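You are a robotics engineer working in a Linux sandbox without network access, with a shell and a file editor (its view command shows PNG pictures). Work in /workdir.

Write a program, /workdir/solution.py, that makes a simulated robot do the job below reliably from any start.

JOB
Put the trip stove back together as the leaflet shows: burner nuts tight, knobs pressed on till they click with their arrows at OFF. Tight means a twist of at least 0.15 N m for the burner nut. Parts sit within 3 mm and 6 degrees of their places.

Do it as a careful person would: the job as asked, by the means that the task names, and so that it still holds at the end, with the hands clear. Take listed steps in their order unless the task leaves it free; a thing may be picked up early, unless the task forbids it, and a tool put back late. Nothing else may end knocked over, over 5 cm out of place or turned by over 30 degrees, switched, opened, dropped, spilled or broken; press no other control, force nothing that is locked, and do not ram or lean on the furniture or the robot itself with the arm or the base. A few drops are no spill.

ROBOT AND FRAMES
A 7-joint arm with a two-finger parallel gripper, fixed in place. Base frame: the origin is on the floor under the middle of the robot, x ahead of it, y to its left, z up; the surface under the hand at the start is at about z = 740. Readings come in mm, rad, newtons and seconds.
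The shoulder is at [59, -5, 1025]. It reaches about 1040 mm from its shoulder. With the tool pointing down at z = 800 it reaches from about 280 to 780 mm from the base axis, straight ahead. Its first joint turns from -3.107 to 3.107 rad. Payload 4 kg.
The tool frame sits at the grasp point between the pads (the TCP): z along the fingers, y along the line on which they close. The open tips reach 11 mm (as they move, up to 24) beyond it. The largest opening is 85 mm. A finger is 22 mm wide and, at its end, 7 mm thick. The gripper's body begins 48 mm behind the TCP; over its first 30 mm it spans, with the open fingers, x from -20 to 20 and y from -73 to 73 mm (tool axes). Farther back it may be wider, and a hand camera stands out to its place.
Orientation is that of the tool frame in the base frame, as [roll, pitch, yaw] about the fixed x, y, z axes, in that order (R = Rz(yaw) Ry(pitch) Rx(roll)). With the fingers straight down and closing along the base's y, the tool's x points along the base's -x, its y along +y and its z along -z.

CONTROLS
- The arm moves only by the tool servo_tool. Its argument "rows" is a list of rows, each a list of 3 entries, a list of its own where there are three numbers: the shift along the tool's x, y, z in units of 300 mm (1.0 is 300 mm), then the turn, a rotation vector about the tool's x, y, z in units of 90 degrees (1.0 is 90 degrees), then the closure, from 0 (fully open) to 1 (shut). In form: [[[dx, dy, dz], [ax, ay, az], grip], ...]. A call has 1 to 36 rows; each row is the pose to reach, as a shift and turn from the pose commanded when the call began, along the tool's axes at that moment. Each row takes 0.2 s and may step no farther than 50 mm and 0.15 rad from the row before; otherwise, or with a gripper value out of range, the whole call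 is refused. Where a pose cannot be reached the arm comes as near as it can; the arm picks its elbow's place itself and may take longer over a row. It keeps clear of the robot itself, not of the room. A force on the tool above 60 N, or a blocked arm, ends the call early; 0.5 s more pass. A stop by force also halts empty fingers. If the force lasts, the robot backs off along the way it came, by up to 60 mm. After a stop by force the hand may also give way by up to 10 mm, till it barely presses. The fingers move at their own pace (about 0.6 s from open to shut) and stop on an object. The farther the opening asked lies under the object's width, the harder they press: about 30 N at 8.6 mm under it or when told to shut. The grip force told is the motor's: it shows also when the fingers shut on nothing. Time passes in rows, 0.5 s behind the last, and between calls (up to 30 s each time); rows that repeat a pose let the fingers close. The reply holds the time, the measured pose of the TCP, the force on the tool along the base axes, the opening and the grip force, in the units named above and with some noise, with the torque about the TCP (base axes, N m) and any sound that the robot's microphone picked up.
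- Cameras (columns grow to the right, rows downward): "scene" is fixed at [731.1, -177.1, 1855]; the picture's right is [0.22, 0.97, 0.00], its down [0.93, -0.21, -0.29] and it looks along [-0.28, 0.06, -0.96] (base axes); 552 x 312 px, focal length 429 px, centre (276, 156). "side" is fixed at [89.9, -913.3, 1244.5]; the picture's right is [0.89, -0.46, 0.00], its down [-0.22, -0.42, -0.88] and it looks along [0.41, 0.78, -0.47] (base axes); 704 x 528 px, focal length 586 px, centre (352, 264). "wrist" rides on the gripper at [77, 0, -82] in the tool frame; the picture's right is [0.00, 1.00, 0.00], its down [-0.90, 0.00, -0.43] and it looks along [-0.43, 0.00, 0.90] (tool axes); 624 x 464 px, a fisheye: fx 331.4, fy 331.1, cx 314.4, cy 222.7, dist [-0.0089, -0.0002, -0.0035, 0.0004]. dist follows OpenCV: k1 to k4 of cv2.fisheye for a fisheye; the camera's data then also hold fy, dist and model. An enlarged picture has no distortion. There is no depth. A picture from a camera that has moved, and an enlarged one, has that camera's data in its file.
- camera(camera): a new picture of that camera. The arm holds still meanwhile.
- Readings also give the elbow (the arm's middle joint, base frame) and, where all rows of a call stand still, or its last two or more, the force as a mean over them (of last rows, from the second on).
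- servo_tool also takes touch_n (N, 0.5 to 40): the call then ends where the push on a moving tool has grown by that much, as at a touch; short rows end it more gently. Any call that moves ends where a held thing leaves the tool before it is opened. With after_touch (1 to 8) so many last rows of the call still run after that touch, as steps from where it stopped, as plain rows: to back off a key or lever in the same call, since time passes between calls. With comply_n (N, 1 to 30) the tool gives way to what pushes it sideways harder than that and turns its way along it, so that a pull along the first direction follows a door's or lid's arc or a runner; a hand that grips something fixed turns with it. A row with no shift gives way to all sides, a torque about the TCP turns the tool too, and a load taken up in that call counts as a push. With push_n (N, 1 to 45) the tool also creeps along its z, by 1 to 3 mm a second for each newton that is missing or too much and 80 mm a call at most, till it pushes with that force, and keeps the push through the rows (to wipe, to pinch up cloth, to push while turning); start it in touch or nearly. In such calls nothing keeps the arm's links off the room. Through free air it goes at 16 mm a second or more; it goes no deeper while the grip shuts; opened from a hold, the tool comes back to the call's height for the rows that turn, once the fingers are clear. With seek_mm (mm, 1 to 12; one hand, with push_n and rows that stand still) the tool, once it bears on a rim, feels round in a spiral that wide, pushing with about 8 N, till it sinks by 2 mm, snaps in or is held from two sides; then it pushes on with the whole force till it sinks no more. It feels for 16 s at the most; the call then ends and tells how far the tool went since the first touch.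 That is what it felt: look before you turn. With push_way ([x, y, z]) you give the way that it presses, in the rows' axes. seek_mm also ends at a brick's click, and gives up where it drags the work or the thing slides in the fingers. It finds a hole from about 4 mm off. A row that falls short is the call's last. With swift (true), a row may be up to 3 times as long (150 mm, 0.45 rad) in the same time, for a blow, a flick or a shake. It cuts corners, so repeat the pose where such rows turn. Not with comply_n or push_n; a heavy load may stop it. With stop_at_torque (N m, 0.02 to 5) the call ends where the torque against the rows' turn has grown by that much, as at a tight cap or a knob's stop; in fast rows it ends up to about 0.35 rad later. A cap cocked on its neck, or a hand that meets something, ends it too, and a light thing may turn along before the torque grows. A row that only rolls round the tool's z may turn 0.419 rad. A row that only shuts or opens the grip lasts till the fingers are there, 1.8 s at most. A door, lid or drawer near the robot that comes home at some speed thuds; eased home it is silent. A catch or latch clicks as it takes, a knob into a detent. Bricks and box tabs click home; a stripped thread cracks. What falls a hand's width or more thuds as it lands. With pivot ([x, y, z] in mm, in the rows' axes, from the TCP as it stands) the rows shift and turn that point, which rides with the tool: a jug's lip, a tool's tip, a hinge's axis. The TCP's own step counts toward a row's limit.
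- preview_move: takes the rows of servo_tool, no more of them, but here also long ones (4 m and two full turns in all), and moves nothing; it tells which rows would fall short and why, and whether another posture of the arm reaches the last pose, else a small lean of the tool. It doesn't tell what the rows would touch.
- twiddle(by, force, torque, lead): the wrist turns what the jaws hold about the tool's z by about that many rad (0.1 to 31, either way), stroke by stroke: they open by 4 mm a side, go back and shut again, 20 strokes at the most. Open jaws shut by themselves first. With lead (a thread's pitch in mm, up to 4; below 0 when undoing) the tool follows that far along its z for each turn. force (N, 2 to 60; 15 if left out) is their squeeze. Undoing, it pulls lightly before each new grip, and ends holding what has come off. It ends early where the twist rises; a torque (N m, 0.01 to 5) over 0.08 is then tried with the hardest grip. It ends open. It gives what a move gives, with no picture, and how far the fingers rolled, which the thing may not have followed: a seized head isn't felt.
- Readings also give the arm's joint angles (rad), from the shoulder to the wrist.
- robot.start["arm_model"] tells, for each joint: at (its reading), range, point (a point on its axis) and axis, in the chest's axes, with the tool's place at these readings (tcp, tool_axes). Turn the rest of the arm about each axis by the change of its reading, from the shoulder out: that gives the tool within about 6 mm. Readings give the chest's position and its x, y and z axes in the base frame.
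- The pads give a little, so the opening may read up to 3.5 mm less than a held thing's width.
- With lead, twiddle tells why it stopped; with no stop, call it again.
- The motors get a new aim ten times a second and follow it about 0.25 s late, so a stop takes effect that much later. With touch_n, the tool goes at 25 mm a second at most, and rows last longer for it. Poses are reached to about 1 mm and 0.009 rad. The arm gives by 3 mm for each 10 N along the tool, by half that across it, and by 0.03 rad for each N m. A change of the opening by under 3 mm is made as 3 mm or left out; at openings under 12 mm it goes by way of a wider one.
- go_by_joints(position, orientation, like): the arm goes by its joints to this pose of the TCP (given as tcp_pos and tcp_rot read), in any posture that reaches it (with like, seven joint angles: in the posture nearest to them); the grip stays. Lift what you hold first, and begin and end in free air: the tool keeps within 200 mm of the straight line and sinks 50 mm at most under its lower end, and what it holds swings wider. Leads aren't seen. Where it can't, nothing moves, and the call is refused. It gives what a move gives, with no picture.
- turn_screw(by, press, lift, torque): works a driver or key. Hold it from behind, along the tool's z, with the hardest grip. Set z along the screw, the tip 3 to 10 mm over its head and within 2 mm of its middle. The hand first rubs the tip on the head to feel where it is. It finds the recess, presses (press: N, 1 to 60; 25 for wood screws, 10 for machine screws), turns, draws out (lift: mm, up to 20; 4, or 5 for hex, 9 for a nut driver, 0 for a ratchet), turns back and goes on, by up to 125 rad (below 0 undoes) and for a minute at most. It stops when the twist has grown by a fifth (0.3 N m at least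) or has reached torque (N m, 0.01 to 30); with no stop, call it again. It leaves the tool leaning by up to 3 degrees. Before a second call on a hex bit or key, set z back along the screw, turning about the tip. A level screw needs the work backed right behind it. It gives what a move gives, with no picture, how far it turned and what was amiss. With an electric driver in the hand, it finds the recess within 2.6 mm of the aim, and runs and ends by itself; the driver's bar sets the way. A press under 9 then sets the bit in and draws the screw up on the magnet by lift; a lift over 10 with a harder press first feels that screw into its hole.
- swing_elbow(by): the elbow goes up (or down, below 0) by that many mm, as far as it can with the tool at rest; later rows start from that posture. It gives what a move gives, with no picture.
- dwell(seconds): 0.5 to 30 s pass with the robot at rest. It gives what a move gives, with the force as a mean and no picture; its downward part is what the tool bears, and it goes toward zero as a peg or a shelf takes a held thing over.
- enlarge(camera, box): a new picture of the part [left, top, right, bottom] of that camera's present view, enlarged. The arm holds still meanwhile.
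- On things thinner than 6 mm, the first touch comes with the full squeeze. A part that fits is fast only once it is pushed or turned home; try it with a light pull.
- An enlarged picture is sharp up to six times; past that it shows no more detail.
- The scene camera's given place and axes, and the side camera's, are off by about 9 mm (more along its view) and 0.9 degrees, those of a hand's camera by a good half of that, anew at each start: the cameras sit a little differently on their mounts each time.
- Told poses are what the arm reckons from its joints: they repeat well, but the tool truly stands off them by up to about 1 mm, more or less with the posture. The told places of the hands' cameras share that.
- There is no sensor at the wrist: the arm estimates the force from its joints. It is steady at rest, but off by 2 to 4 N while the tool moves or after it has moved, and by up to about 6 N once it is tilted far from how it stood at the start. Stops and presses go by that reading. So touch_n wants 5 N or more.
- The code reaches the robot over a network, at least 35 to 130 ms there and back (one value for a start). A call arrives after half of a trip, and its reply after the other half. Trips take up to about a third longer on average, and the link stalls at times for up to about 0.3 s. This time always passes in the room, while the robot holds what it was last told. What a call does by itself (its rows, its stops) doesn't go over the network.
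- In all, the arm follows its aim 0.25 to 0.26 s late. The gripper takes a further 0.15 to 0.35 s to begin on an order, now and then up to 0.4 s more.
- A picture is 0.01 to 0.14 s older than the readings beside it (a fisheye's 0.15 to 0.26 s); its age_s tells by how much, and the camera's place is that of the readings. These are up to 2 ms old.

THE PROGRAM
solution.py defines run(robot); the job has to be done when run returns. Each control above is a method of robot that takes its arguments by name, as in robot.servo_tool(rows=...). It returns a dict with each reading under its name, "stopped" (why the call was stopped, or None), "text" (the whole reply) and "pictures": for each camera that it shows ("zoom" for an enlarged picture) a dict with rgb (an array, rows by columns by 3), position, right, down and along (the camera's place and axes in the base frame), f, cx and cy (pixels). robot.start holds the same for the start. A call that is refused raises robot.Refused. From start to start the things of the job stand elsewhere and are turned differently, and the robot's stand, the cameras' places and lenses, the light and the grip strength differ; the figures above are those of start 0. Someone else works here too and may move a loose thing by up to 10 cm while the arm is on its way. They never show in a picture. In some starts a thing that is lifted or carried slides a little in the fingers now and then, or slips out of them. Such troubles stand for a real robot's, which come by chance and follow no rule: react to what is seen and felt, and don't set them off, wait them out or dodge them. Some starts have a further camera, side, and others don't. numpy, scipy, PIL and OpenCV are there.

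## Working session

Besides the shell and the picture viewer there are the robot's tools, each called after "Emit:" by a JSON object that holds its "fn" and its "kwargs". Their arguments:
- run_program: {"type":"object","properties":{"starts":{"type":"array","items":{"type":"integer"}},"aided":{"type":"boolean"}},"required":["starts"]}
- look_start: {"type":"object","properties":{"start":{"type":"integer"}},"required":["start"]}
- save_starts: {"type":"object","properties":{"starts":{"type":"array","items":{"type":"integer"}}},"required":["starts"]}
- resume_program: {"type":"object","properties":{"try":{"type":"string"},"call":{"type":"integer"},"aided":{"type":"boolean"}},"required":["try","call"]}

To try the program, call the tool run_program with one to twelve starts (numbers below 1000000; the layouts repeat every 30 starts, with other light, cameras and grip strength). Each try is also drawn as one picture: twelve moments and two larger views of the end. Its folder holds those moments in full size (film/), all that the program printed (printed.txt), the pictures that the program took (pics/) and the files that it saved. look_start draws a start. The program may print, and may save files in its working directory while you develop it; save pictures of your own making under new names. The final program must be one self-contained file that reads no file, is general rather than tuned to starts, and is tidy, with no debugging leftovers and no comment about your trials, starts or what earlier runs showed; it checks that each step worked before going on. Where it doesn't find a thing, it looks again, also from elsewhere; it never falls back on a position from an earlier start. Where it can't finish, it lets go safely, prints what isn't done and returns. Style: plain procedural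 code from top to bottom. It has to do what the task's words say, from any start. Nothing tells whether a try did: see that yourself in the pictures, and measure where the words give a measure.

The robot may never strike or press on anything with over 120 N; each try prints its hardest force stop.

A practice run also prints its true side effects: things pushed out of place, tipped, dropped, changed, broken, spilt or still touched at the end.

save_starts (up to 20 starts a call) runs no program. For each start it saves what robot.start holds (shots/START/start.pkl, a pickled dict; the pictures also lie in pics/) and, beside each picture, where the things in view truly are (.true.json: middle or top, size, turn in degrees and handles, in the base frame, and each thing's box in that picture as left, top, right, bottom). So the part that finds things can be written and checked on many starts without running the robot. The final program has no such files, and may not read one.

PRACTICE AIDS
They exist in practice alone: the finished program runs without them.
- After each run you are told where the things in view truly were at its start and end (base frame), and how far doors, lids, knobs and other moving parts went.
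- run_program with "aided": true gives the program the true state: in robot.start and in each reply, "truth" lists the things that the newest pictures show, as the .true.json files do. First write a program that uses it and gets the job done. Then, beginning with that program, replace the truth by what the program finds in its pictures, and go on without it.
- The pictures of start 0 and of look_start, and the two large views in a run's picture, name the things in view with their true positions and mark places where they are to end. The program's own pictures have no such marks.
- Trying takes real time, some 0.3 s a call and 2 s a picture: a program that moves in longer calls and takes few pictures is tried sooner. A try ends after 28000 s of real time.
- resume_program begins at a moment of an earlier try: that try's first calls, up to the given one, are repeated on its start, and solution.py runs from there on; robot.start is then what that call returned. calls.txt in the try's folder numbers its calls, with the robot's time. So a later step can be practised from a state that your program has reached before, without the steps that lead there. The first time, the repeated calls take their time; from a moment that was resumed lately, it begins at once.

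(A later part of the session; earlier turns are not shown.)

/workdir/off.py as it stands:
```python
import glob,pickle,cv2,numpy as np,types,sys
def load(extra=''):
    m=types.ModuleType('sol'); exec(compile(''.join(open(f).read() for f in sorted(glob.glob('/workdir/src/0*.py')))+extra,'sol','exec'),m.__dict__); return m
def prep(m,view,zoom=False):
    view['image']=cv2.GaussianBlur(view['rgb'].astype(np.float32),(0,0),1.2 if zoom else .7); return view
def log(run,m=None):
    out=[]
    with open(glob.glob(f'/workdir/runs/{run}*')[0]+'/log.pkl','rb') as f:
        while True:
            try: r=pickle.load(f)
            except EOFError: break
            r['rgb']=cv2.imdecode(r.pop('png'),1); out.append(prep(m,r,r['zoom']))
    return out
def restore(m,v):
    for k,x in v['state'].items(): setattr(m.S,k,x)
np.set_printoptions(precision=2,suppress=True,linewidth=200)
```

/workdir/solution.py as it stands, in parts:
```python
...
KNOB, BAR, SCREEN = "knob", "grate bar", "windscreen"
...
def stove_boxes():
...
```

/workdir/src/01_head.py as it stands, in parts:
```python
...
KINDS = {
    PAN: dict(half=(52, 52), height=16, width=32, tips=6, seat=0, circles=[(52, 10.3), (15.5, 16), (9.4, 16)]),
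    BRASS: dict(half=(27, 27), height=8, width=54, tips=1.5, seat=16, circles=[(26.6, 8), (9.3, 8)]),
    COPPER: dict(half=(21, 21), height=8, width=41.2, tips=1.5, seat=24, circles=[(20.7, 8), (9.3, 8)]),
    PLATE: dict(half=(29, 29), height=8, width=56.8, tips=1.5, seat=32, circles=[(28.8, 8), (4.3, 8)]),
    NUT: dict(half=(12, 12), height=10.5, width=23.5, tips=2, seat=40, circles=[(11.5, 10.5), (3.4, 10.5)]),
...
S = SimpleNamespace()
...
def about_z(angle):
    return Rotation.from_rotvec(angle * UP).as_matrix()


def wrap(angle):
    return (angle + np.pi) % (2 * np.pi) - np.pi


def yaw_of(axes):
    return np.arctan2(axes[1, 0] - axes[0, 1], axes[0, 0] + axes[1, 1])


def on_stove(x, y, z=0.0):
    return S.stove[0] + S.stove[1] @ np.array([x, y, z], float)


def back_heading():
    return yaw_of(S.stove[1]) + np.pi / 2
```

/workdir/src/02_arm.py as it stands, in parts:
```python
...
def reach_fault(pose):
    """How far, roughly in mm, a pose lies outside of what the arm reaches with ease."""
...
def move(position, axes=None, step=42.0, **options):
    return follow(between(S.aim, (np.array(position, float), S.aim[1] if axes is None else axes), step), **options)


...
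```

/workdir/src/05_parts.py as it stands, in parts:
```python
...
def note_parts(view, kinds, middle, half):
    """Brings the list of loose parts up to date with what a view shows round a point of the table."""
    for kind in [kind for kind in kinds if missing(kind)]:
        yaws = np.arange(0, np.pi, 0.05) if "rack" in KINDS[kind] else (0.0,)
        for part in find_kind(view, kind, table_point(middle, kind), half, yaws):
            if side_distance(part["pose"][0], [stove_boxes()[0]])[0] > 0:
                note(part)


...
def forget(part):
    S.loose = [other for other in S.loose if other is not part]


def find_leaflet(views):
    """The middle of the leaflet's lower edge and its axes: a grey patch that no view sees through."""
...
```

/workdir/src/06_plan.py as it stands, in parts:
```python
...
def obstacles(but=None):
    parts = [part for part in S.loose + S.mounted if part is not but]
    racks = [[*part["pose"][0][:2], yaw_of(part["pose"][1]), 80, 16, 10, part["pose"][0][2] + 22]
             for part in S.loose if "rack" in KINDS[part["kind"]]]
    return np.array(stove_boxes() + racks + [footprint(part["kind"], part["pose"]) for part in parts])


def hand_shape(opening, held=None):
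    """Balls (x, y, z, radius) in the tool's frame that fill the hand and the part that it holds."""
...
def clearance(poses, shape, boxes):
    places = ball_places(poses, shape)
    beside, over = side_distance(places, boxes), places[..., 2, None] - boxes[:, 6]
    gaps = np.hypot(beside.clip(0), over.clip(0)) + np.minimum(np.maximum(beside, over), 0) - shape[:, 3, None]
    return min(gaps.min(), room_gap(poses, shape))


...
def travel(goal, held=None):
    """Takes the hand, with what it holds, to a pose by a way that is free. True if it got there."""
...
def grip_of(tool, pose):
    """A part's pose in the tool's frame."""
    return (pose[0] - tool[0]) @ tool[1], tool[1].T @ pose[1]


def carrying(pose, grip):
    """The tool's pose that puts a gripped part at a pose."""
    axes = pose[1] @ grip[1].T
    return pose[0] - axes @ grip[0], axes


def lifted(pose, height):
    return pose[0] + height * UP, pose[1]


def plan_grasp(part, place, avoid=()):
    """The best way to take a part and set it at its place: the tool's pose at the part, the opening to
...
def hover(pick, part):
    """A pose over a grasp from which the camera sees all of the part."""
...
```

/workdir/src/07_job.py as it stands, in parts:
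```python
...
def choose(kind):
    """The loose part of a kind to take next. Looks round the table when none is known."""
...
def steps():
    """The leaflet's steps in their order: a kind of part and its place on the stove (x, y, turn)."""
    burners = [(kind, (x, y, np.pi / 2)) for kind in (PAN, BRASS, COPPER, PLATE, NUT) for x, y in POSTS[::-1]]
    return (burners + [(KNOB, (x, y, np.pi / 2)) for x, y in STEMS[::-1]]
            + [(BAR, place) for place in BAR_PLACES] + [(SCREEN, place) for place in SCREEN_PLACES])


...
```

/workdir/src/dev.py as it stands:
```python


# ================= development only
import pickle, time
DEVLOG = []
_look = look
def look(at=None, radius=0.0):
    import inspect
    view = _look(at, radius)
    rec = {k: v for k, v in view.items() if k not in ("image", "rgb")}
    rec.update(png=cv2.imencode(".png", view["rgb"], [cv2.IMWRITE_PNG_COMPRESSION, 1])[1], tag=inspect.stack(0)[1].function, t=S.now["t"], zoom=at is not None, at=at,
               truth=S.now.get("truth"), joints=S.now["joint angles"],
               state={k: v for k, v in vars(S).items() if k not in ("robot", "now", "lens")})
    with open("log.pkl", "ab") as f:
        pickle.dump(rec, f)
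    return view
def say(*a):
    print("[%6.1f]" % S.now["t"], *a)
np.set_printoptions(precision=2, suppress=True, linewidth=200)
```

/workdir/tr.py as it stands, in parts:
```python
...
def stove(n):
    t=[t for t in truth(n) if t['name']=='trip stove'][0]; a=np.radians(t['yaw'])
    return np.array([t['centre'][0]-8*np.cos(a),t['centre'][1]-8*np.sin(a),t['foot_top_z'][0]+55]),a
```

```bash
cd /workdir && cat > x3.py <<'E'
import off,tr,numpy as np,time,sys,types
m=off.load('\ndef say(*a): pass\n'); S=m.S
from scipy.spatial.transform import Rotation as R
L=off.log(sys.argv[1],m); off.restore(m,L[-1])
class Robot:
    class Refused(Exception): pass
    def __init__(s): s.p,s.R=S.aim; s.n=0; s.w=85.2
    def rep(s): return dict(t=0,stopped=None,text='',grip_width=s.w,grip_force=30,ft_force=[0,0,0],moment=[0,0,0],tcp_pos=s.p.tolist(),tcp_rot=R.from_matrix(s.R).as_euler('xyz').tolist(),**{'joint angles':[0]*7})
    def servo_tool(s,rows,**k):
        import json; json.dumps(rows); s.n+=len(rows)
        pr=np.zeros(3);rr=R.identity()
        for a,b,c in rows:
            a=np.array(a)*300;b=R.from_rotvec(np.array(b)*np.pi/2)
            if np.linalg.norm(a-pr)>50 or (rr.inv()*b).magnitude()>0.15: print('TOO LONG',np.linalg.norm(a-pr),(rr.inv()*b).magnitude())
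            pr,rr=a,b
        s.w=85.2*(1-c)
        s.p=s.p+s.R@rows[-1][0]*300; s.R=s.R@R.from_rotvec(np.array(rows[-1][1])*np.pi/2).as_matrix(); return s.rep()
S.robot=Robot(); S.now=S.robot.rep(); S.mounted=[]; S.loose=[]; S.lens=L[0]
for v,(x,y,z,d,half) in zip(L[8:13],m.FIRST_SURVEY):
    m.note_parts(v,[k for k in m.KINDS if ('rack' in m.KINDS[k])==(z>0)],m.on_stove(x,y),half)
m.find_leaflet(L[1:6]+L[8:13])
for kind,(x,y,turn) in m.steps():
    place=(m.on_stove(x,y,m.KINDS[kind]['seat']),S.stove[1]@m.about_z(turn))
    part=m.choose(kind); t=time.time(); n=S.robot.n
    pick,op,taken,placed=m.plan_grasp(part,place); t1=time.time()-t
    h=m.hover(pick,part); m.travel(h); m.move(*pick); m.forget(part)
    held=dict(kind=kind,grip=m.grip_of(pick,taken)); put=m.carrying(placed,held['grip'])
    gap=m.clearance([pick],m.hand_shape(op),m.obstacles())
    m.travel(m.lifted(put,50),held)
    print('%-12s'%kind,((part['pose'][0]-S.stove[0])@S.stove[1]).round(),'lean %.2f'%np.arcsin(-pick[1][2,0]),'head %.2f %.2f'%(m.wrap(m.yaw_of(taken[1])-m.back_heading()),m.wrap(m.yaw_of(placed[1])-m.back_heading())),op,'gap %.0f'%gap,'fault %.0f %.0f %.0f'%(m.reach_fault(pick),m.reach_fault(put),m.reach_fault(h)),'t %.1f %.1f'%(t1,time.time()-t),S.robot.n-n)
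    S.mounted.append(dict(kind=kind,pose=place))
E
python3 x3.py 011_start13; python3 x3.py 011_start23
```

```text
Traceback (most recent call last):
  File "/workdir/x3.py", line 20, in <module>
    m.note_parts(v,[k for k in m.KINDS if ('rack' in m.KINDS[k])==(z>0)],m.on_stove(x,y),half)
    ~~~~~~~~~~~~^^^^^^^^^^^^^^^^^^^^^^^^^^^^^^^^^^^^^^^^^^^^^^^^^^^^^^^^^^^^^^^^^^^^^^^^^^^^^^
  File "sol", line 590, in note_parts
  File "sol", line 551, in find_kind
  File "sol", line 518, in right_colour
  File "sol", line 513, in colours_at
AttributeError: 'types.SimpleNamespace' object has no attribute 'white'
Traceback (most recent call last):
  File "/workdir/x3.py", line 20, in <module>
    m.note_parts(v,[k for k in m.KINDS if ('rack' in m.KINDS[k])==(z>0)],m.on_stove(x,y),half)
    ~~~~~~~~~~~~^^^^^^^^^^^^^^^^^^^^^^^^^^^^^^^^^^^^^^^^^^^^^^^^^^^^^^^^^^^^^^^^^^^^^^^^^^^^^^
  File "sol", line 590, in note_parts
  File "sol", line 551, in find_kind
  File "sol", line 518, in right_colour
  File "sol", line 513, in colours_at
AttributeError: 'types.SimpleNamespace' object has no attribute 'white'
```

```bash
cd /workdir && sed -i "s/^for v,(x,y,z,d,half)/bare=np.array([[x,y,0] for x in (-180,-20,20,180) for y in (-30,0,30,55)]); S.white=np.median(m.sample(L[1],m.project(L[1],S.stove[0]+bare@S.stove[1].T)[None])[0],axis=0)\nfor v,(x,y,z,d,half)/" x3.py; python3 x3.py 011_start13; python3 x3.py 011_start23
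```

```text
drip pan     [-317. -200.  -55.] lean -0.00 head 0.00 0.00 48 gap 63 fault 0 0 0 t 0.1 0.1 33
drip pan     [-360.  -16.  -55.] lean -0.00 head 0.00 0.00 48 gap 56 fault 0 0 0 t 0.1 0.1 30
brass ring   [-441. -211.  -55.] lean -0.00 head 0.00 0.00 70 gap 81 fault 0 0 0 t 0.1 0.1 35
brass ring   [-552. -118.  -55.] lean -0.00 head 0.00 0.00 70 gap 27 fault 0 0 0 t 0.1 0.1 36
copper ring  [-465.   15.  -55.] lean -0.00 head 0.00 0.00 57.2 gap 86 fault 0 0 0 t 0.1 0.1 32
copper ring  [-440.  148.  -55.] lean -0.04 head 0.00 0.00 57.2 gap 27 fault 0 0 0 t 0.1 0.1 32
burner plate [   3. -197.  -55.] lean 0.24 head 0.00 0.00 72.8 gap 10 fault 0 0 0 t 0.1 0.2 22
burner plate [ 130. -186.  -55.] lean 0.16 head -0.20 0.00 72.8 gap 16 fault 0 0 0 t 0.1 0.1 23
burner nut   [ -71. -212.  -55.] lean 0.16 head 0.20 0.00 39.5 gap 19 fault 0 0 0 t 0.1 0.1 23
burner nut   [-150. -206.  -55.] lean -0.00 head 0.00 0.00 39.5 gap 33 fault 0 0 0 t 0.1 0.1 25
knob         [-278.   81.  -55.] lean -0.00 head -0.76 -0.80 50 gap 21 fault 0 0 0 t 0.1 0.2 33
knob         [-356.  133.  -55.] lean -0.00 head 0.04 0.00 50 gap 74 fault 0 0 0 t 0.1 0.1 32
grate bar    [ 276. -119.  -47.] lean -0.48 head 0.03 0.00 26 gap 0 fault 0 0 0 t 0.1 0.1 33
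grate bar    [ 318. -116.  -47.] lean -0.00 head 0.03 0.00 26 gap 14 fault 0 0 0 t 0.0 0.0 33
grate bar    [ 359. -114.  -47.] lean -0.00 head 0.03 0.00 26 gap 14 fault 0 0 0 t 0.0 0.0 31
grate bar    [ 401. -115.  -47.] lean -0.00 head 0.04 0.00 26 gap 37 fault 0 0 0 t 0.0 0.0 29
windscreen   [340.  -1. -47.] lean -0.00 head -1.54 0.00 21.5 gap 19 fault 0 0 0 t 0.0 0.0 40
windscreen   [338.  48. -47.] lean -0.00 head 1.60 1.57 21.5 gap 10 fault 0 0 0 t 0.0 0.1 37
windscreen   [340.  83. -47.] lean -0.00 head 1.59 1.57 21.5 gap 14 fault 0 0 0 t 0.0 0.1 31
windscreen   [338. 124. -47.] lean -0.00 head -1.54 0.00 21.5 gap 94 fault 0 0 0 t 0.0 0.1 51
drip pan     [-317. -187.  -55.] lean -0.00 head 0.00 0.00 48 gap 54 fault 0 0 0 t 0.1 0.1 31
drip pan     [-305.  184.  -55.] lean -0.28 head 0.40 0.00 48 gap 61 fault 0 0 0 t 0.1 0.1 29
brass ring   [-430. -179.  -55.] lean -0.00 head 0.00 0.00 70 gap 87 fault 0 0 0 t 0.1 0.1 34
brass ring   [-468.  116.  -55.] lean -0.36 head 0.60 0.00 70 gap 102 fault 0 0 0 t 0.1 0.1 32
copper ring  [-352.   -5.  -55.] lean -0.00 head 0.00 0.00 57.2 gap 22 fault 0 0 0 t 0.1 0.1 29
copper ring  [-427.  -33.  -55.] lean -0.00 head 0.00 0.00 57.2 gap 103 fault 0 0 0 t 0.1 0.1 30
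burner plate [  45. -183.  -55.] lean -0.00 head 0.00 0.00 72.8 gap 28 fault 0 0 0 t 0.1 0.1 21
burner plate [ 165. -199.  -55.] lean -0.00 head 0.00 0.00 72.8 gap 27 fault 0 0 0 t 0.1 0.1 24
burner nut   [-224. -223.  -55.] lean -0.00 head 0.00 0.00 39.5 gap 39 fault 0 0 0 t 0.1 0.1 27
burner nut   [-161. -169.  -55.] lean -0.00 head 0.00 0.00 39.5 gap 22 fault 0 0 0 t 0.3 0.3 23
knob         [-301.   70.  -55.] lean -0.00 head -0.98 -0.20 50 gap 19 fault 0 0 0 t 0.1 0.1 32
knob         [-248.   76.  -55.] lean -0.00 head -1.58 -0.80 50 gap 19 fault 0 0 0 t 0.2 0.2 34
grate bar    [ 300. -143.  -47.] lean -0.00 head 0.00 0.00 26 gap 14 fault 0 0 0 t 0.0 0.0 33
grate bar    [ 341. -143.  -47.] lean -0.00 head 0.00 0.00 26 gap 14 fault 0 0 0 t 0.0 0.0 35
grate bar    [ 383. -143.  -47.] lean -0.00 head 0.00 0.00 26 gap 14 fault 0 0 0 t 0.0 0.0 32
grate bar    [ 424. -143.  -47.] lean -0.00 head 0.01 0.00 26 gap 36 fault 0 0 0 t 0.0 0.0 31
windscreen   [365. -29. -47.] lean -0.00 head 1.57 0.00 21.5 gap 20 fault 0 0 0 t 0.0 0.0 42
windscreen   [369.  22. -47.] lean 0.08 head 1.58 -1.57 21.5 gap 10 fault 0 0 0 t 0.0 0.1 50
windscreen   [365.  55. -47.] lean 0.24 head 1.57 1.57 21.5 gap 15 fault 0 0 0 t 0.0 0.1 53
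windscreen   [369.  97. -47.] lean -0.48 head -1.57 0.00 21.5 gap 64 fault 0 0 0 t 0.0 0.0 51
```

```bash
cd /workdir && cat >> x3.py <<'E'
for p in S.loose: print(p['kind'],((p['pose'][0]-S.stove[0])@S.stove[1]).round(),p['score'])
E
python3 x3.py 011_start13 | tail -3;  python3 x3.py 011_start5 | tail -5; python3 x3.py 011_start12 | tail -12
```

```text
windscreen   [340.  83. -47.] lean -0.00 head 1.59 1.57 21.5 gap 14 fault 0 0 0 t 0.0 0.1 31
windscreen   [338. 124. -47.] lean -0.00 head -1.54 0.00 21.5 gap 94 fault 0 0 0 t 0.0 0.1 51
windscreen [243. -41. -47.] 0.6224984
grate bar    [ 413. -151.  -47.] lean -0.00 head 0.01 0.00 26 gap 34 fault 0 0 0 t 0.0 0.0 30
windscreen   [355. -38. -47.] lean -0.00 head -1.56 0.00 21.5 gap 21 fault 0 0 0 t 0.0 0.0 41
windscreen   [352.  14. -47.] lean -0.00 head 1.58 1.57 21.5 gap 9 fault 0 0 0 t 0.0 0.1 39
windscreen   [351.  47. -47.] lean -0.00 head 1.59 1.57 21.5 gap 16 fault 0 0 0 t 0.0 0.1 31
windscreen   [351.  90. -47.] lean -0.12 head -1.57 0.00 21.5 gap 116 fault 0 0 0 t 0.0 0.1 49
burner nut   [-209. -159.  -55.] lean -0.00 head -0.60 0.00 39.5 gap 17 fault 0 0 0 t 0.3 0.3 25
knob         [-358.  137.  -55.] lean -0.00 head -0.87 0.00 50 gap 70 fault 0 0 0 t 0.1 0.1 30
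knob         [-246.  146.  -55.] lean -0.00 head -1.47 -0.60 50 gap 16 fault 0 0 0 t 0.2 0.2 38
grate bar    [ 263. -179.  -47.] lean -0.00 head -0.08 0.00 26 gap 15 fault 0 0 0 t 0.0 0.0 31
grate bar    [ 305. -183.  -47.] lean -0.00 head -0.08 0.00 26 gap 14 fault 0 0 0 t 0.0 0.0 33
grate bar    [ 347. -186.  -47.] lean -0.00 head -0.08 0.00 26 gap 14 fault 0 0 0 t 0.0 0.0 31
grate bar    [ 388. -190.  -47.] lean -0.00 head -0.08 0.00 26 gap 36 fault 0 0 0 t 0.0 0.0 29
windscreen   [342. -71. -47.] lean -0.00 head 1.49 0.00 21.5 gap 20 fault 0 0 0 t 0.0 0.0 41
windscreen   [343. -21. -47.] lean 0.16 head 1.49 1.57 21.5 gap 10 fault 0 0 0 t 0.0 0.1 38
windscreen   [349.  12. -47.] lean 0.28 head 1.48 1.57 21.5 gap 15 fault 0 0 0 t 0.0 0.1 31
windscreen   [349.  53. -47.] lean -0.44 head -1.65 0.00 21.5 gap 71 fault 0 0 0 t 0.0 0.0 50
windscreen [237.  17. -47.] 0.6825586
```

```bash
cd /workdir && python3 - <<'E'
import re
p='src/05_parts.py'; s=open(p).read()
s=s.replace("""[stove_boxes()[0]])[0] > 0:""","""[stove_boxes()[0]])[0] > (60 if kind == SCREEN else 0):""")
open(p,'w').write(s)
p='src/dev.py'; s=open(p).read()
s=s.replace('''    print("[%6.1f]" % S.now["t"], *a)''','''    with open("say.txt", "a") as f:
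        print("[%6.1f]" % S.now["t"], *a, file=f)''')
open(p,'w').write(s)
E
cat src/0*.py src/dev.py > solution.py
```

```text
(no output)
```

Emit:
{"fn": "run_program", "kwargs": {"starts": [0,5,13,23], "aided": true}}

```text
start 0: the program ran to its end; ended at 792 s after 466 calls; force stops 0; side effects: none; picture: runs/012_start0/film.png
truly, at the start (base frame, mm): trip stove middle [445.0, -108.0, 792.0], turned -91.0 degrees; drip pan middle [270.0, 202.0, 748.0], turned -94.0 degrees; brass flame ring middle [509.0, 430.0, 744.0], turned -61.0 degrees; copper simmer ring middle [329.0, 337.0, 744.0], turned 71.0 degrees; copper simmer ring middle [628.0, 204.0, 744.0], turned -11.0 degrees; black burner plate middle [254.0, -57.0, 744.0], turned -88.0 degrees; brass flame ring middle [289.0, 422.0, 744.0], turned -12.0 degrees; black burner plate middle [256.0, -145.0, 744.0], turned 19.0 degrees; drip pan middle [410.0, 215.0, 748.0], turned -163.0 degrees; iron grate bar middle [310.0, -382.0, 779.0], turned -90.0 degrees; iron grate bar middle [310.0, -424.0, 779.0], turned -90.0 degrees; green windscreen middle [471.0, -450.0, 802.0], turned -90.0 degrees; green windscreen middle [425.0, -450.0, 802.0], turned -90.0 degrees; iron grate bar middle [310.0, -466.0, 779.0], turned -90.0 degrees; iron grate bar middle [310.0, -508.0, 779.0], turned -90.0 degrees; green windscreen middle [551.0, -450.0, 802.0], turned -90.0 degrees
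truly, at the end (base frame, mm): trip stove middle [445.0, -108.0, 792.0], turned -91.0 degrees; drip pan middle [459.0, -196.0, 803.0], turned -95.0 degrees; brass flame ring middle [461.0, -5.0, 815.0], turned -61.0 degrees; copper simmer ring middle [460.0, -196.0, 823.0], turned 122.0 degrees; copper simmer ring middle [461.0, -6.0, 823.0], turned -13.0 degrees; black burner plate middle [460.0, -196.0, 831.0], turned -88.0 degrees; brass flame ring middle [459.0, -196.0, 815.0], turned -13.0 degrees; black burner plate middle [461.0, -5.0, 831.0], turned 20.0 degrees; drip pan middle [461.0, -5.0, 803.0], turned -163.0 degrees; iron grate bar middle [462.0, 39.0, 826.0], turned -91.0 degrees; iron grate bar middle [460.0, -51.0, 826.0], turned -91.0 degrees; green windscreen middle [559.0, -4.0, 849.0], turned -90.0 degrees; green windscreen middle [457.0, 100.0, 849.0], turned -1.0 degrees; iron grate bar middle [460.0, -151.0, 826.0], turned -91.0 degrees; iron grate bar middle [458.0, -241.0, 826.0], turned -91.0 degrees; green windscreen middle [454.0, -300.0, 849.0], turned -1.0 degrees

start 5: the program ran to its end; ended at 697 s after 485 calls; force stops 0; side effects: cs screen2 is still touched; picture: runs/012_start5/film.png
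truly, at the start (base frame, mm): trip stove middle [464.0, -154.0, 792.0], turned -91.0 degrees; drip pan middle [265.0, 156.0, 748.0], turned -95.0 degrees; brass flame ring middle [277.0, 377.0, 744.0], turned 121.0 degrees; copper simmer ring middle [497.0, 253.0, 744.0], turned -166.0 degrees; copper simmer ring middle [602.0, 257.0, 744.0], turned 61.0 degrees; black burner plate middle [278.0, -326.0, 744.0], turned 85.0 degrees; brass flame ring middle [421.0, 288.0, 744.0], turned 78.0 degrees; black burner plate middle [243.0, -156.0, 744.0], turned 96.0 degrees; drip pan middle [392.0, 162.0, 748.0], turned 92.0 degrees; iron grate bar middle [310.0, -432.0, 779.0], turned -90.0 degrees; iron grate bar middle [310.0, -474.0, 779.0], turned -90.0 degrees; green windscreen middle [471.0, -500.0, 802.0], turned -90.0 degrees; green windscreen middle [425.0, -500.0, 802.0], turned -90.0 degrees; iron grate bar middle [310.0, -516.0, 779.0], turned -90.0 degrees; iron grate bar middle [310.0, -558.0, 779.0], turned -90.0 degrees; green windscreen middle [551.0, -500.0, 802.0], turned -90.0 degrees
truly, at the end (base frame, mm): trip stove middle [464.0, -154.0, 792.0], turned -91.0 degrees; drip pan middle [477.0, -242.0, 803.0], turned -95.0 degrees; brass flame ring middle [478.0, -241.0, 815.0], turned 121.0 degrees; copper simmer ring middle [478.0, -241.0, 823.0], turned -165.0 degrees; copper simmer ring middle [480.0, -51.0, 823.0], turned 66.0 degrees; black burner plate middle [480.0, -52.0, 831.0], turned 74.0 degrees; brass flame ring middle [479.0, -51.0, 815.0], turned 81.0 degrees; black burner plate middle [479.0, -241.0, 831.0], turned 107.0 degrees; drip pan middle [480.0, -51.0, 803.0], turned 92.0 degrees; iron grate bar middle [481.0, -6.0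, 826.0], turned -91.0 degrees; iron grate bar middle [479.0, -96.0, 826.0], turned -91.0 degrees; green windscreen middle [580.0, -50.0, 849.0], turned -91.0 degrees; green windscreen middle [476.0, 54.0, 849.0], turned -1.0 degrees; iron grate bar middle [479.0, -197.0, 826.0], turned -91.0 degrees; iron grate bar middle [477.0, -286.0, 826.0], turned -91.0 degrees; green windscreen middle [551.0, -500.0, 802.0], turned -90.0 degrees
Not done: a windscreen does not go in

start 13: the program ran to its end; ended at 893 s after 471 calls; force stops 0; side effects: cs screen3 is still touched; picture: runs/012_start13/film.png
truly, at the start (base frame, mm): trip stove middle [436.0, 32.0, 792.0], turned -92.0 degrees; drip pan middle [248.0, 363.0, 748.0], turned 45.0 degrees; brass flame ring middle [241.0, 489.0, 744.0], turned -161.0 degrees; copper simmer ring middle [468.0, 504.0, 744.0], turned -174.0 degrees; copper simmer ring middle [601.0, 473.0, 744.0], turned -67.0 degrees; black burner plate middle [239.0, 44.0, 744.0], turned -106.0 degrees; brass flame ring middle [339.0, 597.0, 744.0], turned -134.0 degrees; black burner plate middle [245.0, -85.0, 744.0], turned -36.0 degrees; drip pan middle [434.0, 401.0, 748.0], turned 178.0 degrees; iron grate bar middle [310.0, -232.0, 779.0], turned -90.0 degrees; iron grate bar middle [310.0, -274.0, 779.0], turned -90.0 degrees; green windscreen middle [471.0, -300.0, 802.0], turned -90.0 degrees; green windscreen middle [425.0, -300.0, 802.0], turned -90.0 degrees; iron grate bar middle [310.0, -316.0, 779.0], turned -90.0 degrees; iron grate bar middle [310.0, -358.0, 779.0], turned -90.0 degrees; green windscreen middle [551.0, -300.0, 802.0], turned -90.0 degrees
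truly, at the end (base frame, mm): trip stove middle [436.0, 32.0, 792.0], turned -92.0 degrees; drip pan middle [447.0, -55.0, 803.0], turned 44.0 degrees; brass flame ring middle [448.0, -56.0, 815.0], turned -162.0 degrees; copper simmer ring middle [448.0, -56.0, 823.0], turned -174.0 degrees; copper simmer ring middle [455.0, 133.0, 823.0], turned -68.0 degrees; black burner plate middle [448.0, -55.0, 831.0], turned -106.0 degrees; brass flame ring middle [454.0, 134.0, 815.0], turned -139.0 degrees; black burner plate middle [455.0, 134.0, 831.0], turned -36.0 degrees; drip pan middle [455.0, 134.0, 803.0], turned 178.0 degrees; iron grate bar middle [457.0, 182.0, 827.0], turned -92.0 degrees; iron grate bar middle [453.0, 92.0, 827.0], turned -92.0 degrees; green windscreen middle [464.0, 307.0, 747.0], turned -2.0 degrees; green windscreen middle [482.0, -167.0, 815.0], turned 91.0 degrees; iron grate bar middle [450.0, -11.0, 826.0], turned -92.0 degrees; iron grate bar middle [446.0, -97.0, 827.0], turned -92.0 degrees; green windscreen middle [446.0, 240.0, 891.0], turned -2.0 degrees
Not done: a windscreen does not go in

start 23: the program ran to its end; ended at 767 s after 450 calls; force stops 0; side effects: cs screen0 is still touched; picture: runs/012_start23/film.png
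truly, at the start (base frame, mm): trip stove middle [454.0, 397.0, 792.0], turned -45.0 degrees; drip pan middle [93.0, 493.0, 748.0], turned -54.0 degrees; brass flame ring middle [199.0, 815.0, 744.0], turned 83.0 degrees; copper simmer ring middle [126.0, 679.0, 744.0], turned -129.0 degrees; copper simmer ring middle [198.0, 647.0, 744.0], turned 118.0 degrees; black burner plate middle [350.0, 240.0, 744.0], turned -25.0 degrees; brass flame ring middle [20.0, 578.0, 744.0], turned -114.0 degrees; black burner plate middle [424.0, 144.0, 744.0], turned 116.0 degrees; drip pan middle [362.0, 748.0, 748.0], turned -134.0 degrees; iron grate bar middle [560.0, 91.0, 779.0], turned -45.0 degrees; iron grate bar middle [590.0, 61.0, 779.0], turned -45.0 degrees; green windscreen middle [722.0, 157.0, 802.0], turned -45.0 degrees; green windscreen middle [689.0, 124.0, 802.0], turned -45.0 degrees; iron grate bar middle [619.0, 31.0, 779.0], turned -45.0 degrees; iron grate bar middle [649.0, 2.0, 779.0], turned -45.0 degrees; green windscreen middle [778.0, 213.0, 802.0], turned -45.0 degrees
truly, at the end (base frame, mm): trip stove middle [454.0, 397.0, 792.0], turned -45.0 degrees; drip pan middle [526.0, 346.0, 803.0], turned -55.0 degrees; brass flame ring middle [391.0, 481.0, 815.0], turned 48.0 degrees; copper simmer ring middle [392.0, 481.0, 823.0], turned -129.0 degrees; copper simmer ring middle [526.0, 346.0, 823.0], turned 118.0 degrees; black burner plate middle [525.0, 345.0, 831.0], turned -26.0 degrees; brass flame ring middle [526.0, 346.0, 815.0], turned -115.0 degrees; black burner plate middle [391.0, 480.0, 831.0], turned 116.0 degrees; drip pan middle [391.0, 481.0, 803.0], turned -156.0 degrees; iron grate bar middle [360.0, 513.0, 826.0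], turned -45.0 degrees; iron grate bar middle [423.0, 448.0, 826.0], turned -45.0 degrees; green windscreen middle [722.0, 157.0, 802.0], turned -45.0 degrees; green windscreen middle [312.0, 552.0, 874.0], turned 45.0 degrees; iron grate bar middle [494.0, 377.0, 826.0], turned -45.0 degrees; iron grate bar middle [558.0, 314.0, 826.0], turned -45.0 degrees; green windscreen middle [778.0, 213.0, 802.0], turned -45.0 degrees
Not done: a windscreen does not go in
```

```bash
cd /workdir; cut -c1-190 runs/012_start0/say.txt
```

```text
[  26.6] stove [ 445.59 -100.    794.96] -90.41849948332761 [-3.08 -2.47 -4.58] [-0.01  0.21  0.17]
[  53.6] found {'drip pan': 2, 'brass ring': 2, 'copper ring': 2, 'burner plate': 2, 'burner nut': 2, 'knob': 2, 'grate bar': 4, 'windscreen': 4}
[  61.4] grasp drip pan short 0.4  lean -0.00 open 48
[  63.2] shut 32.0 30.3 [2.4, -1.8, 1.4]
[  67.2] stove ok True
[  67.2] in hand drip pan [-0.9   0.23 -0.76] [-0.    0.79  0.  ] [0.48 0.48 0.48 0.68]
[  72.9] insert drip pan (0, 0) gap -0.1 [ 0.33 -0.09] [1.3, -1.5, 0.6] 32.0 stopped in row 14: the force on the tool changed by as much 
[  75.8] seated drip pan [-1.84  0.65 -3.49] [ 0.85  1.35 -0.  ] 0.59
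[  75.8] NOT SEATED drip pan
[  82.3] grasp drip pan short 0.5  lean -0.00 open 48
[  83.7] shut 31.2 29.2 [1.7, -0.9, 0.2]
[  86.7] stove ok True
[  86.7] in hand drip pan [-0.83  0.32 -0.87] [0.   0.32 0.  ] [0.57 0.57 0.56 0.69]
[  93.9] insert drip pan (0, 0) gap -0.4 [0.58 0.49] [0.9, -3.1, 0.8] 31.2 stopped in row 14: the force on the tool changed by as much 
[  96.8] seated drip pan [-1.82  0.96 -3.32] [0.43 1.03 0.  ] 0.64
[  96.8] NOT SEATED drip pan
[ 103.4] grasp brass ring short 0.4  lean -0.00 open 70
[ 105.1] shut 52.8 29.6 [0.7, -1.2, 0.7]
[ 109.9] stove ok True
[ 109.9] in hand brass ring [-0.5   0.65 -0.94] [-0.    0.13  0.  ] [0.72 0.49 0.72 0.5 ]
[ 116.3] insert brass ring (0, 0) gap -0.3 [-0.3  -0.36] [0.1, -0.1, 5.7] 52.8 
[ 119.8] seated brass ring [-0.56  0.21 -0.98] [-0.28 -0.15  0.  ] 0.88
[ 127.3] grasp brass ring short 0.0  lean -0.00 open 70
[ 128.9] shut 54.0 29.9 [1.6, -1.1, 1.7]
[ 132.7] stove ok True
[ 132.7] in hand brass ring [-0.79  0.56 -1.05] [ 0.    0.27 -0.  ] [0.78 0.55 0.78 0.55]
[ 138.0] insert brass ring (0, 0) gap 0.1 [0.34 0.24] [0.4, -0.4, 6.5] 54.0 
[ 141.3] seated brass ring [-0.41  0.72 -0.72] [-0.26 -0.12 -0.  ] 0.86
[ 147.3] grasp copper ring short 0.2  lean -0.00 open 57.2
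[ 148.7] shut 0.0 24.4 [0.2, -2.0, 1.9]
[ 164.1] grasp copper ring short 0.2  lean -0.00 open 57.2
[ 166.0] shut 42.0 30.0 [1.3, -0.1, 1.5]
[ 170.7] stove ok True
[ 170.7] in hand copper ring [-0.84  0.07 -1.09] [0.   0.13 0.  ] [0.77 0.77 0.78 0.63]
[ 175.2] insert copper ring (0, 0) gap -0.3 [ 0.57 -0.21] [-1.4, -1.7, 5.7] 42.0 
[ 178.5] seated copper ring [-1.18  0.27 -1.97] [ 0.03  3.75 -0.  ] 0.65
[ 185.6] grasp copper ring short -0.6  lean -0.00 open 57.2
[ 187.3] shut 41.2 30.1 [1.4, -1.7, -0.3]
[ 190.9] stove ok True
[ 190.9] in hand copper ring [-0.53  0.52 -1.35] [ 0.    0.02 -0.  ] [0.74 0.74 0.73 0.54]
[ 196.9] insert copper ring (0, 0) gap -0.3 [-0.17 -0.73] [1.9, -1.5, 0.0] 40.8 stopped in row 9: the force on the tool changed by as much a
[ 199.8] seated copper ring [-1.03 -0.31 -1.71] [-0.56  1.61 -0.  ] 0.78
[ 205.0] grasp burner plate short 0.5  lean 0.16 open 72.8
[ 206.8] shut 58.0 29.6 [2.8, -1.8, 0.0]
[ 209.8] stove ok True
[ 209.8] in hand burner plate [-0.88  0.35 -1.28] [-0.   -0.28 -0.  ] [0.67 0.68 0.71 0.65]
[ 213.4] insert burner plate (0, 0) gap -1.3 [0.14 0.47] [1.6, -1.4, 1.8] 58.0 
[ 216.1] seated burner plate [ 0.71  0.61 -1.05] [-0.55 -1.04 -0.  ] 0.84
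[ 221.3] grasp burner plate short 0.3  lean 0.04 open 72.8
[ 223.0] shut 57.5 30.4 [1.9, -0.4, 0.1]
[ 225.9] stove ok True
[ 225.9] in hand burner plate [-0.93  0.09 -1.02] [-0.    0.49 -0.  ] [0.68 0.66 0.71 0.58]
[ 231.4] insert burner plate (0, 0) gap -0.5 [1.08 0.22] [-0.2, -0.6, 3.8] 57.5 
[ 234.7] seated burner plate [-0.3   0.8  -1.24] [-0.77 -0.46  0.  ] 0.85
[ 240.2] grasp burner nut short 0.6  lean 0.24 open 39.5
[ 241.6] shut 23.2 30.1 [2.3, -0.8, -0.2]
[ 245.2] stove ok True
[ 245.2] in hand burner nut [0.15 0.09 0.14] [ 0.    0.09 -0.  ] [0.64 0.72 0.66 0.72]
[ 250.1] insert burner nut (0, 0) gap 5.6 [0.08 0.17] [2.2, -1.6, 0.4] 23.2 stopped in row 4: the force on the tool changed by as much a
[ 256.2] nut grip 24.0 [0.6, -1.8, 1.8] [0.15, 0.17, -0.07] [-1.15, 0.915, -1.237, 1.758, 0.935, 1.194, 1.478]
[ 260.5] stroke 4.60 4.6 [459.4, -195.2, 865.0] [-0.9, -2.7, 0.2] [0.25, 0.02, 0.04] 
[ 267.9] nut grip 24.0 [0.1, -2.0, 0.9] [0.18, 0.38, -0.05] [-1.15, 0.918, -1.243, 1.758, 0.939, 1.197, 1.471]
[ 272.2] stroke 4.61 9.2 [458.5, -195.7, 864.1] [-2.2, -3.8, 0.7] [0.17, 0.1, 0.01] 
[ 280.3] nut grip 23.5 [-2.1, -1.4, 0.7] [0.17, 0.17, -0.18] [-1.148, 0.92, -1.239, 1.759, 0.944, 1.196, 1.47]
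[ 286.9] stroke 4.60 13.8 [459.4, -195.2, 863.7] [-0.3, -2.2, 0.1] [0.19, 0.02, -0.26] 
[ 294.4] nut grip 23.5 [-1.5, -2.2, 1.4] [0.3, 0.25, -0.15] [-1.159, 0.942, -1.272, 1.759, 0.967, 1.218, 1.456]
[ 299.3] stroke 4.61 18.4 [459.0, -195.5, 863.1] [-2.5, -4.5, 0.7] [0.11, -0.06, -0.08] 
[ 309.4] nut grip 23.5 [0.4, -1.4, 0.5] [0.18, 0.17, -0.07] [-1.147, 0.908, -1.222, 1.763, 0.93, 1.176, 1.482]
[ 313.8] stroke 4.60 23.0 [459.1, -195.3, 862.6] [0.2, -2.6, -0.1] [0.18, 0.16, -0.01] 
[ 323.4] nut grip 24.0 [-2.0, -3.2, 0.5] [0.34, -0.23, -0.03] [-1.145, 0.916, -1.223, 1.758, 0.935, 1.183, 1.48]
[ 328.4] stroke 4.60 27.6 [459.7, -195.4, 861.2] [1.1, -1.8, 0.9] [0.13, 0.03, -0.09] 
[ 336.6] nut grip 24.0 [-1.5, -0.7, 1.1] [0.08, -0.03, -0.13] [-1.154, 0.935, -1.253, 1.759, 0.958, 1.204, 1.463]
[ 340.8] stroke 4.61 32.2 [458.5, -195.7, 860.7] [-2.6, -4.7, 1.8] [0.2, 0.12, -0.04] 
[ 350.7] nut grip 23.5 [-1.8, -2.1, 2.0] [0.11, 0.13, -0.12] [-1.159, 0.956, -1.279, 1.761, 0.983, 1.225, 1.443]
[ 356.2] stroke 4.61 36.8 [459.3, -195.3, 859.8] [-2.5, -1.7, -0.5] [0.22, 0.07, -0.16] 
[ 363.4] nut grip 23.5 [-2.5, -0.4, 1.3] [0.05, 0.01, -0.14] [-1.141, 0.904, -1.204, 1.765, 0.922, 1.162, 1.492]
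[ 365.6] stroke 1.52 38.3 [460.1, -194.9, 859.7] [0.7, -2.1, -1.3] [0.14, 0.22, -0.03] stopped in row 5: the torque grew by the amount asked; the commanded p
[ 378.0] twiddle [460.2, -195.3, 859.7] [0.38, -0.11, -0.12] [-0.452, 0.541, 0.007, 1.785, -0.005, 0.815, 0.351] ], [0.0, 1.0, 0.0], [0.0, 0.0, 1.0]] | fingers rolled: 0.297 | strokes: 2 | s
[ 380.6] seated burner nut [-1.65  0.23 -2.6 ] [-0.31  2.31  0.  ] 0.82
[ 380.6] NOT SEATED burner nut
[ 386.6] grasp burner nut short -0.2  lean 0.04 open 39.5
[ 388.0] shut 23.5 29.9 [1.3, -0.8, 0.1]
[ 390.8] stove ok True
[ 390.8] in hand burner nut [-1.33  0.29 -1.2 ] [-0.    1.01 -0.  ] [0.75 0.73 0.75 0.43]
[ 393.5] insert burner nut (0, 0) gap 4.5 [-0.6  -0.18] [0.3, -0.8, -0.3] 23.2 stopped in row 5: the force on the tool changed by as much a
[ 402.2] nut grip 23.5 [-0.3, -3.1, 1.9] [0.24, 0.14, -0.2] [-0.785, 0.899, -1.319, 1.902, 0.963, 1.171, 1.388]
[ 409.6] stroke 4.61 4.6 [460.6, -5.7, 863.4] [0.0, -2.6, 0.8] [-0.11, 0.08, 0.13] stopped in row 13: the torque grew by the amount asked; the commanded 
[ 452.7] twiddle [461.0, -5.6, 862.1] [0.13, 0.18, -0.04] [0.387, 0.499, 0.574, 1.95, -0.384, 0.801, -0.496] est position: [0.1, -0.1, 1024.9] | chest axes: [[1.0, 0.0, 0.0], [0.0, 1.0, 0.0]
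[ 486.7] twiddle [460.6, -5.5, 860.6] [0.34, 0.03, -0.05] [0.579, 0.569, 0.866, 1.969, -0.588, 0.86, -2.011] est position: [0.1, -0.1, 1024.9] | chest axes: [[1.0, 0.0, 0.0], [0.0, 1.0, 0.0]
[ 529.6] twiddle [460.7, -5.3, 859.7] [0.2, -0.1, -0.19] [0.271, 0.476, 0.414, 1.958, -0.302, 0.757, -0.88] est position: [0.1, -0.1, 1024.9] | chest axes: [[1.0, 0.0, 0.0], [0.0, 1.0, 0.0],
[ 533.8] seated burner nut [-1.61  0.2  -1.08] [0.04 2.89 0.  ] 0.94
[ 533.8] NOT SEATED burner nut
[ 541.2] grasp knob short -0.4  lean -0.00 open 50
[ 542.9] shut 34.0 29.5 [1.1, -1.2, 0.3]
[ 547.3] stove ok True
[ 547.3] in hand knob [ 0.09  0.57 -0.89] [ 0.   -1.71  1.59] [0.81 0.8  0.8  0.8 ]
[ 552.5] insert knob (0, 0) gap 1.5 [-0.25  0.23] [0.5, -2.0, 2.0] 34.0 stopped in row 5: the force on the tool changed by as much a
[ 558.9] rib 10.0 [ 0.3  -0.26  0.12] [1.1, 0.7, 1.9]
[ 560.7] press 12 [ 0.3  -0.16 -0.28] [-0.6, 1.5, 10.8] []
[ 562.5] press 24 [ 0.2   0.24 -1.28] [-2.8, 4.5, 25.9] [': snap']
[ 564.2] press 34 [ 0.7   0.24 -2.38] [-3.6, 5.1, 33.9] []
[ 567.8] seated knob [-0.71  0.54 -0.83] [-0.1   1.25  0.35] 0.89
[ 578.2] grasp knob short -0.1  lean -0.00 open 50
[ 580.1] shut 33.2 29.8 [0.2, -1.5, 0.6]
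[ 583.1] stove ok True
[ 583.1] in hand knob [ 0.61  0.74 -0.83] [ 0.   -2.33  0.21] [0.58 0.58 0.52 0.57]
[ 588.3] insert knob (0, 0) gap 1.9 [-0.01  0.02] [2.2, -3.0, 2.8] 33.2 stopped in row 5: the force on the tool changed by as much a
[ 594.7] rib 10.0 [-0.49  0.35 -0.48] [0.7, 0.8, 1.0]
[ 596.5] press 12 [-0.39  0.35 -0.68] [-1.4, 0.6, 12.0] []
[ 598.3] press 24 [-0.69  0.35 -1.68] [-5.1, 0.9, 23.2] [': snap']
[ 600.1] press 34 [-0.59  0.15 -2.58] [-7.7, 0.8, 34.5] []
[ 603.7] seated knob [-0.46  0.64 -0.88] [-0.1   1.2   0.31] 0.89
[ 611.7] grasp grate bar short 0.0  lean -0.00 open 26
[ 612.9] shut 10.0 29.8 [0.6, -1.3, 0.0]
[ 618.0] stove ok True
[ 618.0] in hand grate bar [-1.82  0.32 -1.6 ] [-0.    1.95 -0.  ] [0.87 0.87 0.86 0.82]
[ 620.7] insert grate bar (0, 0) gap -1.6 [ 0.89 -0.16] [1.3, -0.6, 1.5] 10.0 
[ 623.4] seated grate bar [-1.65  0.22 -3.15] [-0.    1.83  0.02] 0.99
[ 623.4] NOT SEATED grate bar
[ 630.1] grasp grate bar short 0.6  lean -0.00 open 26
[ 631.5] shut 10.0 30.2 [1.1, -1.9, 1.0]
[ 636.4] stove ok True
[ 636.4] in hand grate bar [ 0.59  0.24 -4.19] [-0.   -0.58 -0.  ] [0.96 0.96 0.94 0.93]
[ 639.9] insert grate bar (0, 0) gap -3.2 [0.07 0.08] [1.5, -0.4, -0.2] 10.0 
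[ 642.6] seated grate bar [-1.89  0.35 -2.71] [ 0.    1.65 -0.15] 0.99
[ 642.6] NOT SEATED grate bar
[ 649.0] grasp grate bar short 0.3  lean -0.00 open 26
[ 650.2] shut 10.0 29.7 [0.1, -1.7, 0.7]
[ 655.0] stove ok True
[ 655.0] in hand grate bar [-1.42  0.56 -2.05] [0.   1.42 0.  ] [0.89 0.89 0.89 0.84]
[ 660.0] insert grate bar (0, 0) gap -1.7 [ 0.09 -0.07] [0.0, -0.9, 3.1] 10.0 
[ 662.9] seated grate bar [-1.09  0.01 -2.17] [ 0.    1.15 -0.03] 0.99
[ 671.4] grasp grate bar short 0.3  lean -0.00 open 26
[ 672.8] shut 10.0 30.2 [1.7, -2.3, 0.8]
[ 677.6] stove ok True
[ 677.6] in hand grate bar [-1.02  0.66 -2.95] [0.   1.21 0.  ] [0.93 0.93 0.93 0.88]
[ 680.4] insert grate bar (0, 0) gap -2.8 [0.29 0.05] [1.4, -0.7, 4.1] 10.0 
[ 683.8] seated grate bar [-1.87  0.36 -2.59] [-0.    1.38 -0.08] 0.99
[ 683.8] NOT SEATED grate bar
[ 694.0] grasp windscreen short -0.7  lean -0.00 open 21.5
[ 695.1] shut 5.5 28.5 [2.2, -0.7, -0.4]
[ 700.9] stove ok True
[ 700.9] in hand windscreen [-0.41  0.11 -5.59] [-0.    1.09  0.  ] [0.94 0.96 0.9  0.9 ]
[ 706.6] insert windscreen (0, 0) gap -3.6 [ 0.08 -0.15] [1.5, -0.8, 0.3] 5.5 
[ 709.5] seated windscreen [-10.08  -0.11  -8.32] [-0.    6.4  -0.22] 0.77
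[ 709.5] NOT SEATED windscreen
[ 725.2] grasp windscreen short 0.1  lean -0.00 open 21.5
[ 726.6] shut 6.0 28.6 [-0.4, -2.0, 0.0]
[ 732.0] stove ok True
[ 732.0] in hand windscreen [ 0.91  0.17 -0.06] [ 0.   -0.62 -0.  ] [0.76 0.78 0.72 0.79]
[ 735.3] insert windscreen (0, 0) gap 0.3 [ 0.13 -0.03] [0.4, -1.4, 5.2] 5.5 
[ 738.6] seated windscreen [-8.24 -0.28 -7.93] [ 0.    5.17 -0.22] 0.82
[ 738.6] NOT SEATED windscreen
[ 747.6] grasp windscreen short 0.8  lean -0.00 open 21.5
[ 748.8] shut 5.5 27.6 [1.5, -2.5, 2.9]
[ 753.6] stove ok True
[ 753.6] in hand windscreen [-0.32  0.71 -8.08] [ 0.    0.75 -0.  ] [0.86 0.78 0.86 0.85]
[ 759.3] insert windscreen (0, 0) gap -3.3 [0.55 0.34] [0.2, -1.6, -0.2] 5.5 
[ 762.2] seated windscreen [-6.99  0.15 -2.53] [-0.    3.94 -0.27] 0.77
[ 762.2] NOT SEATED windscreen
[ 774.1] grasp windscreen short -0.9  lean -0.00 open 21.5
[ 775.5] shut 6.0 28.0 [2.3, -0.7, 0.3]
[ 781.0] stove ok True
[ 781.0] in hand windscreen [-0.11 -0.12 -6.54] [-0.    0.58 -0.  ] [0.93 0.9  0.87 0.88]
[ 786.6] insert windscreen (0, 0) gap -2.6 [0.7  0.37] [0.9, -0.5, -0.7] 5.5 
[ 789.3] seated windscreen [-8.55  1.35 -8.53] [-0.    5.58  0.04] 0.96
[ 789.3] NOT SEATED windscreen
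```

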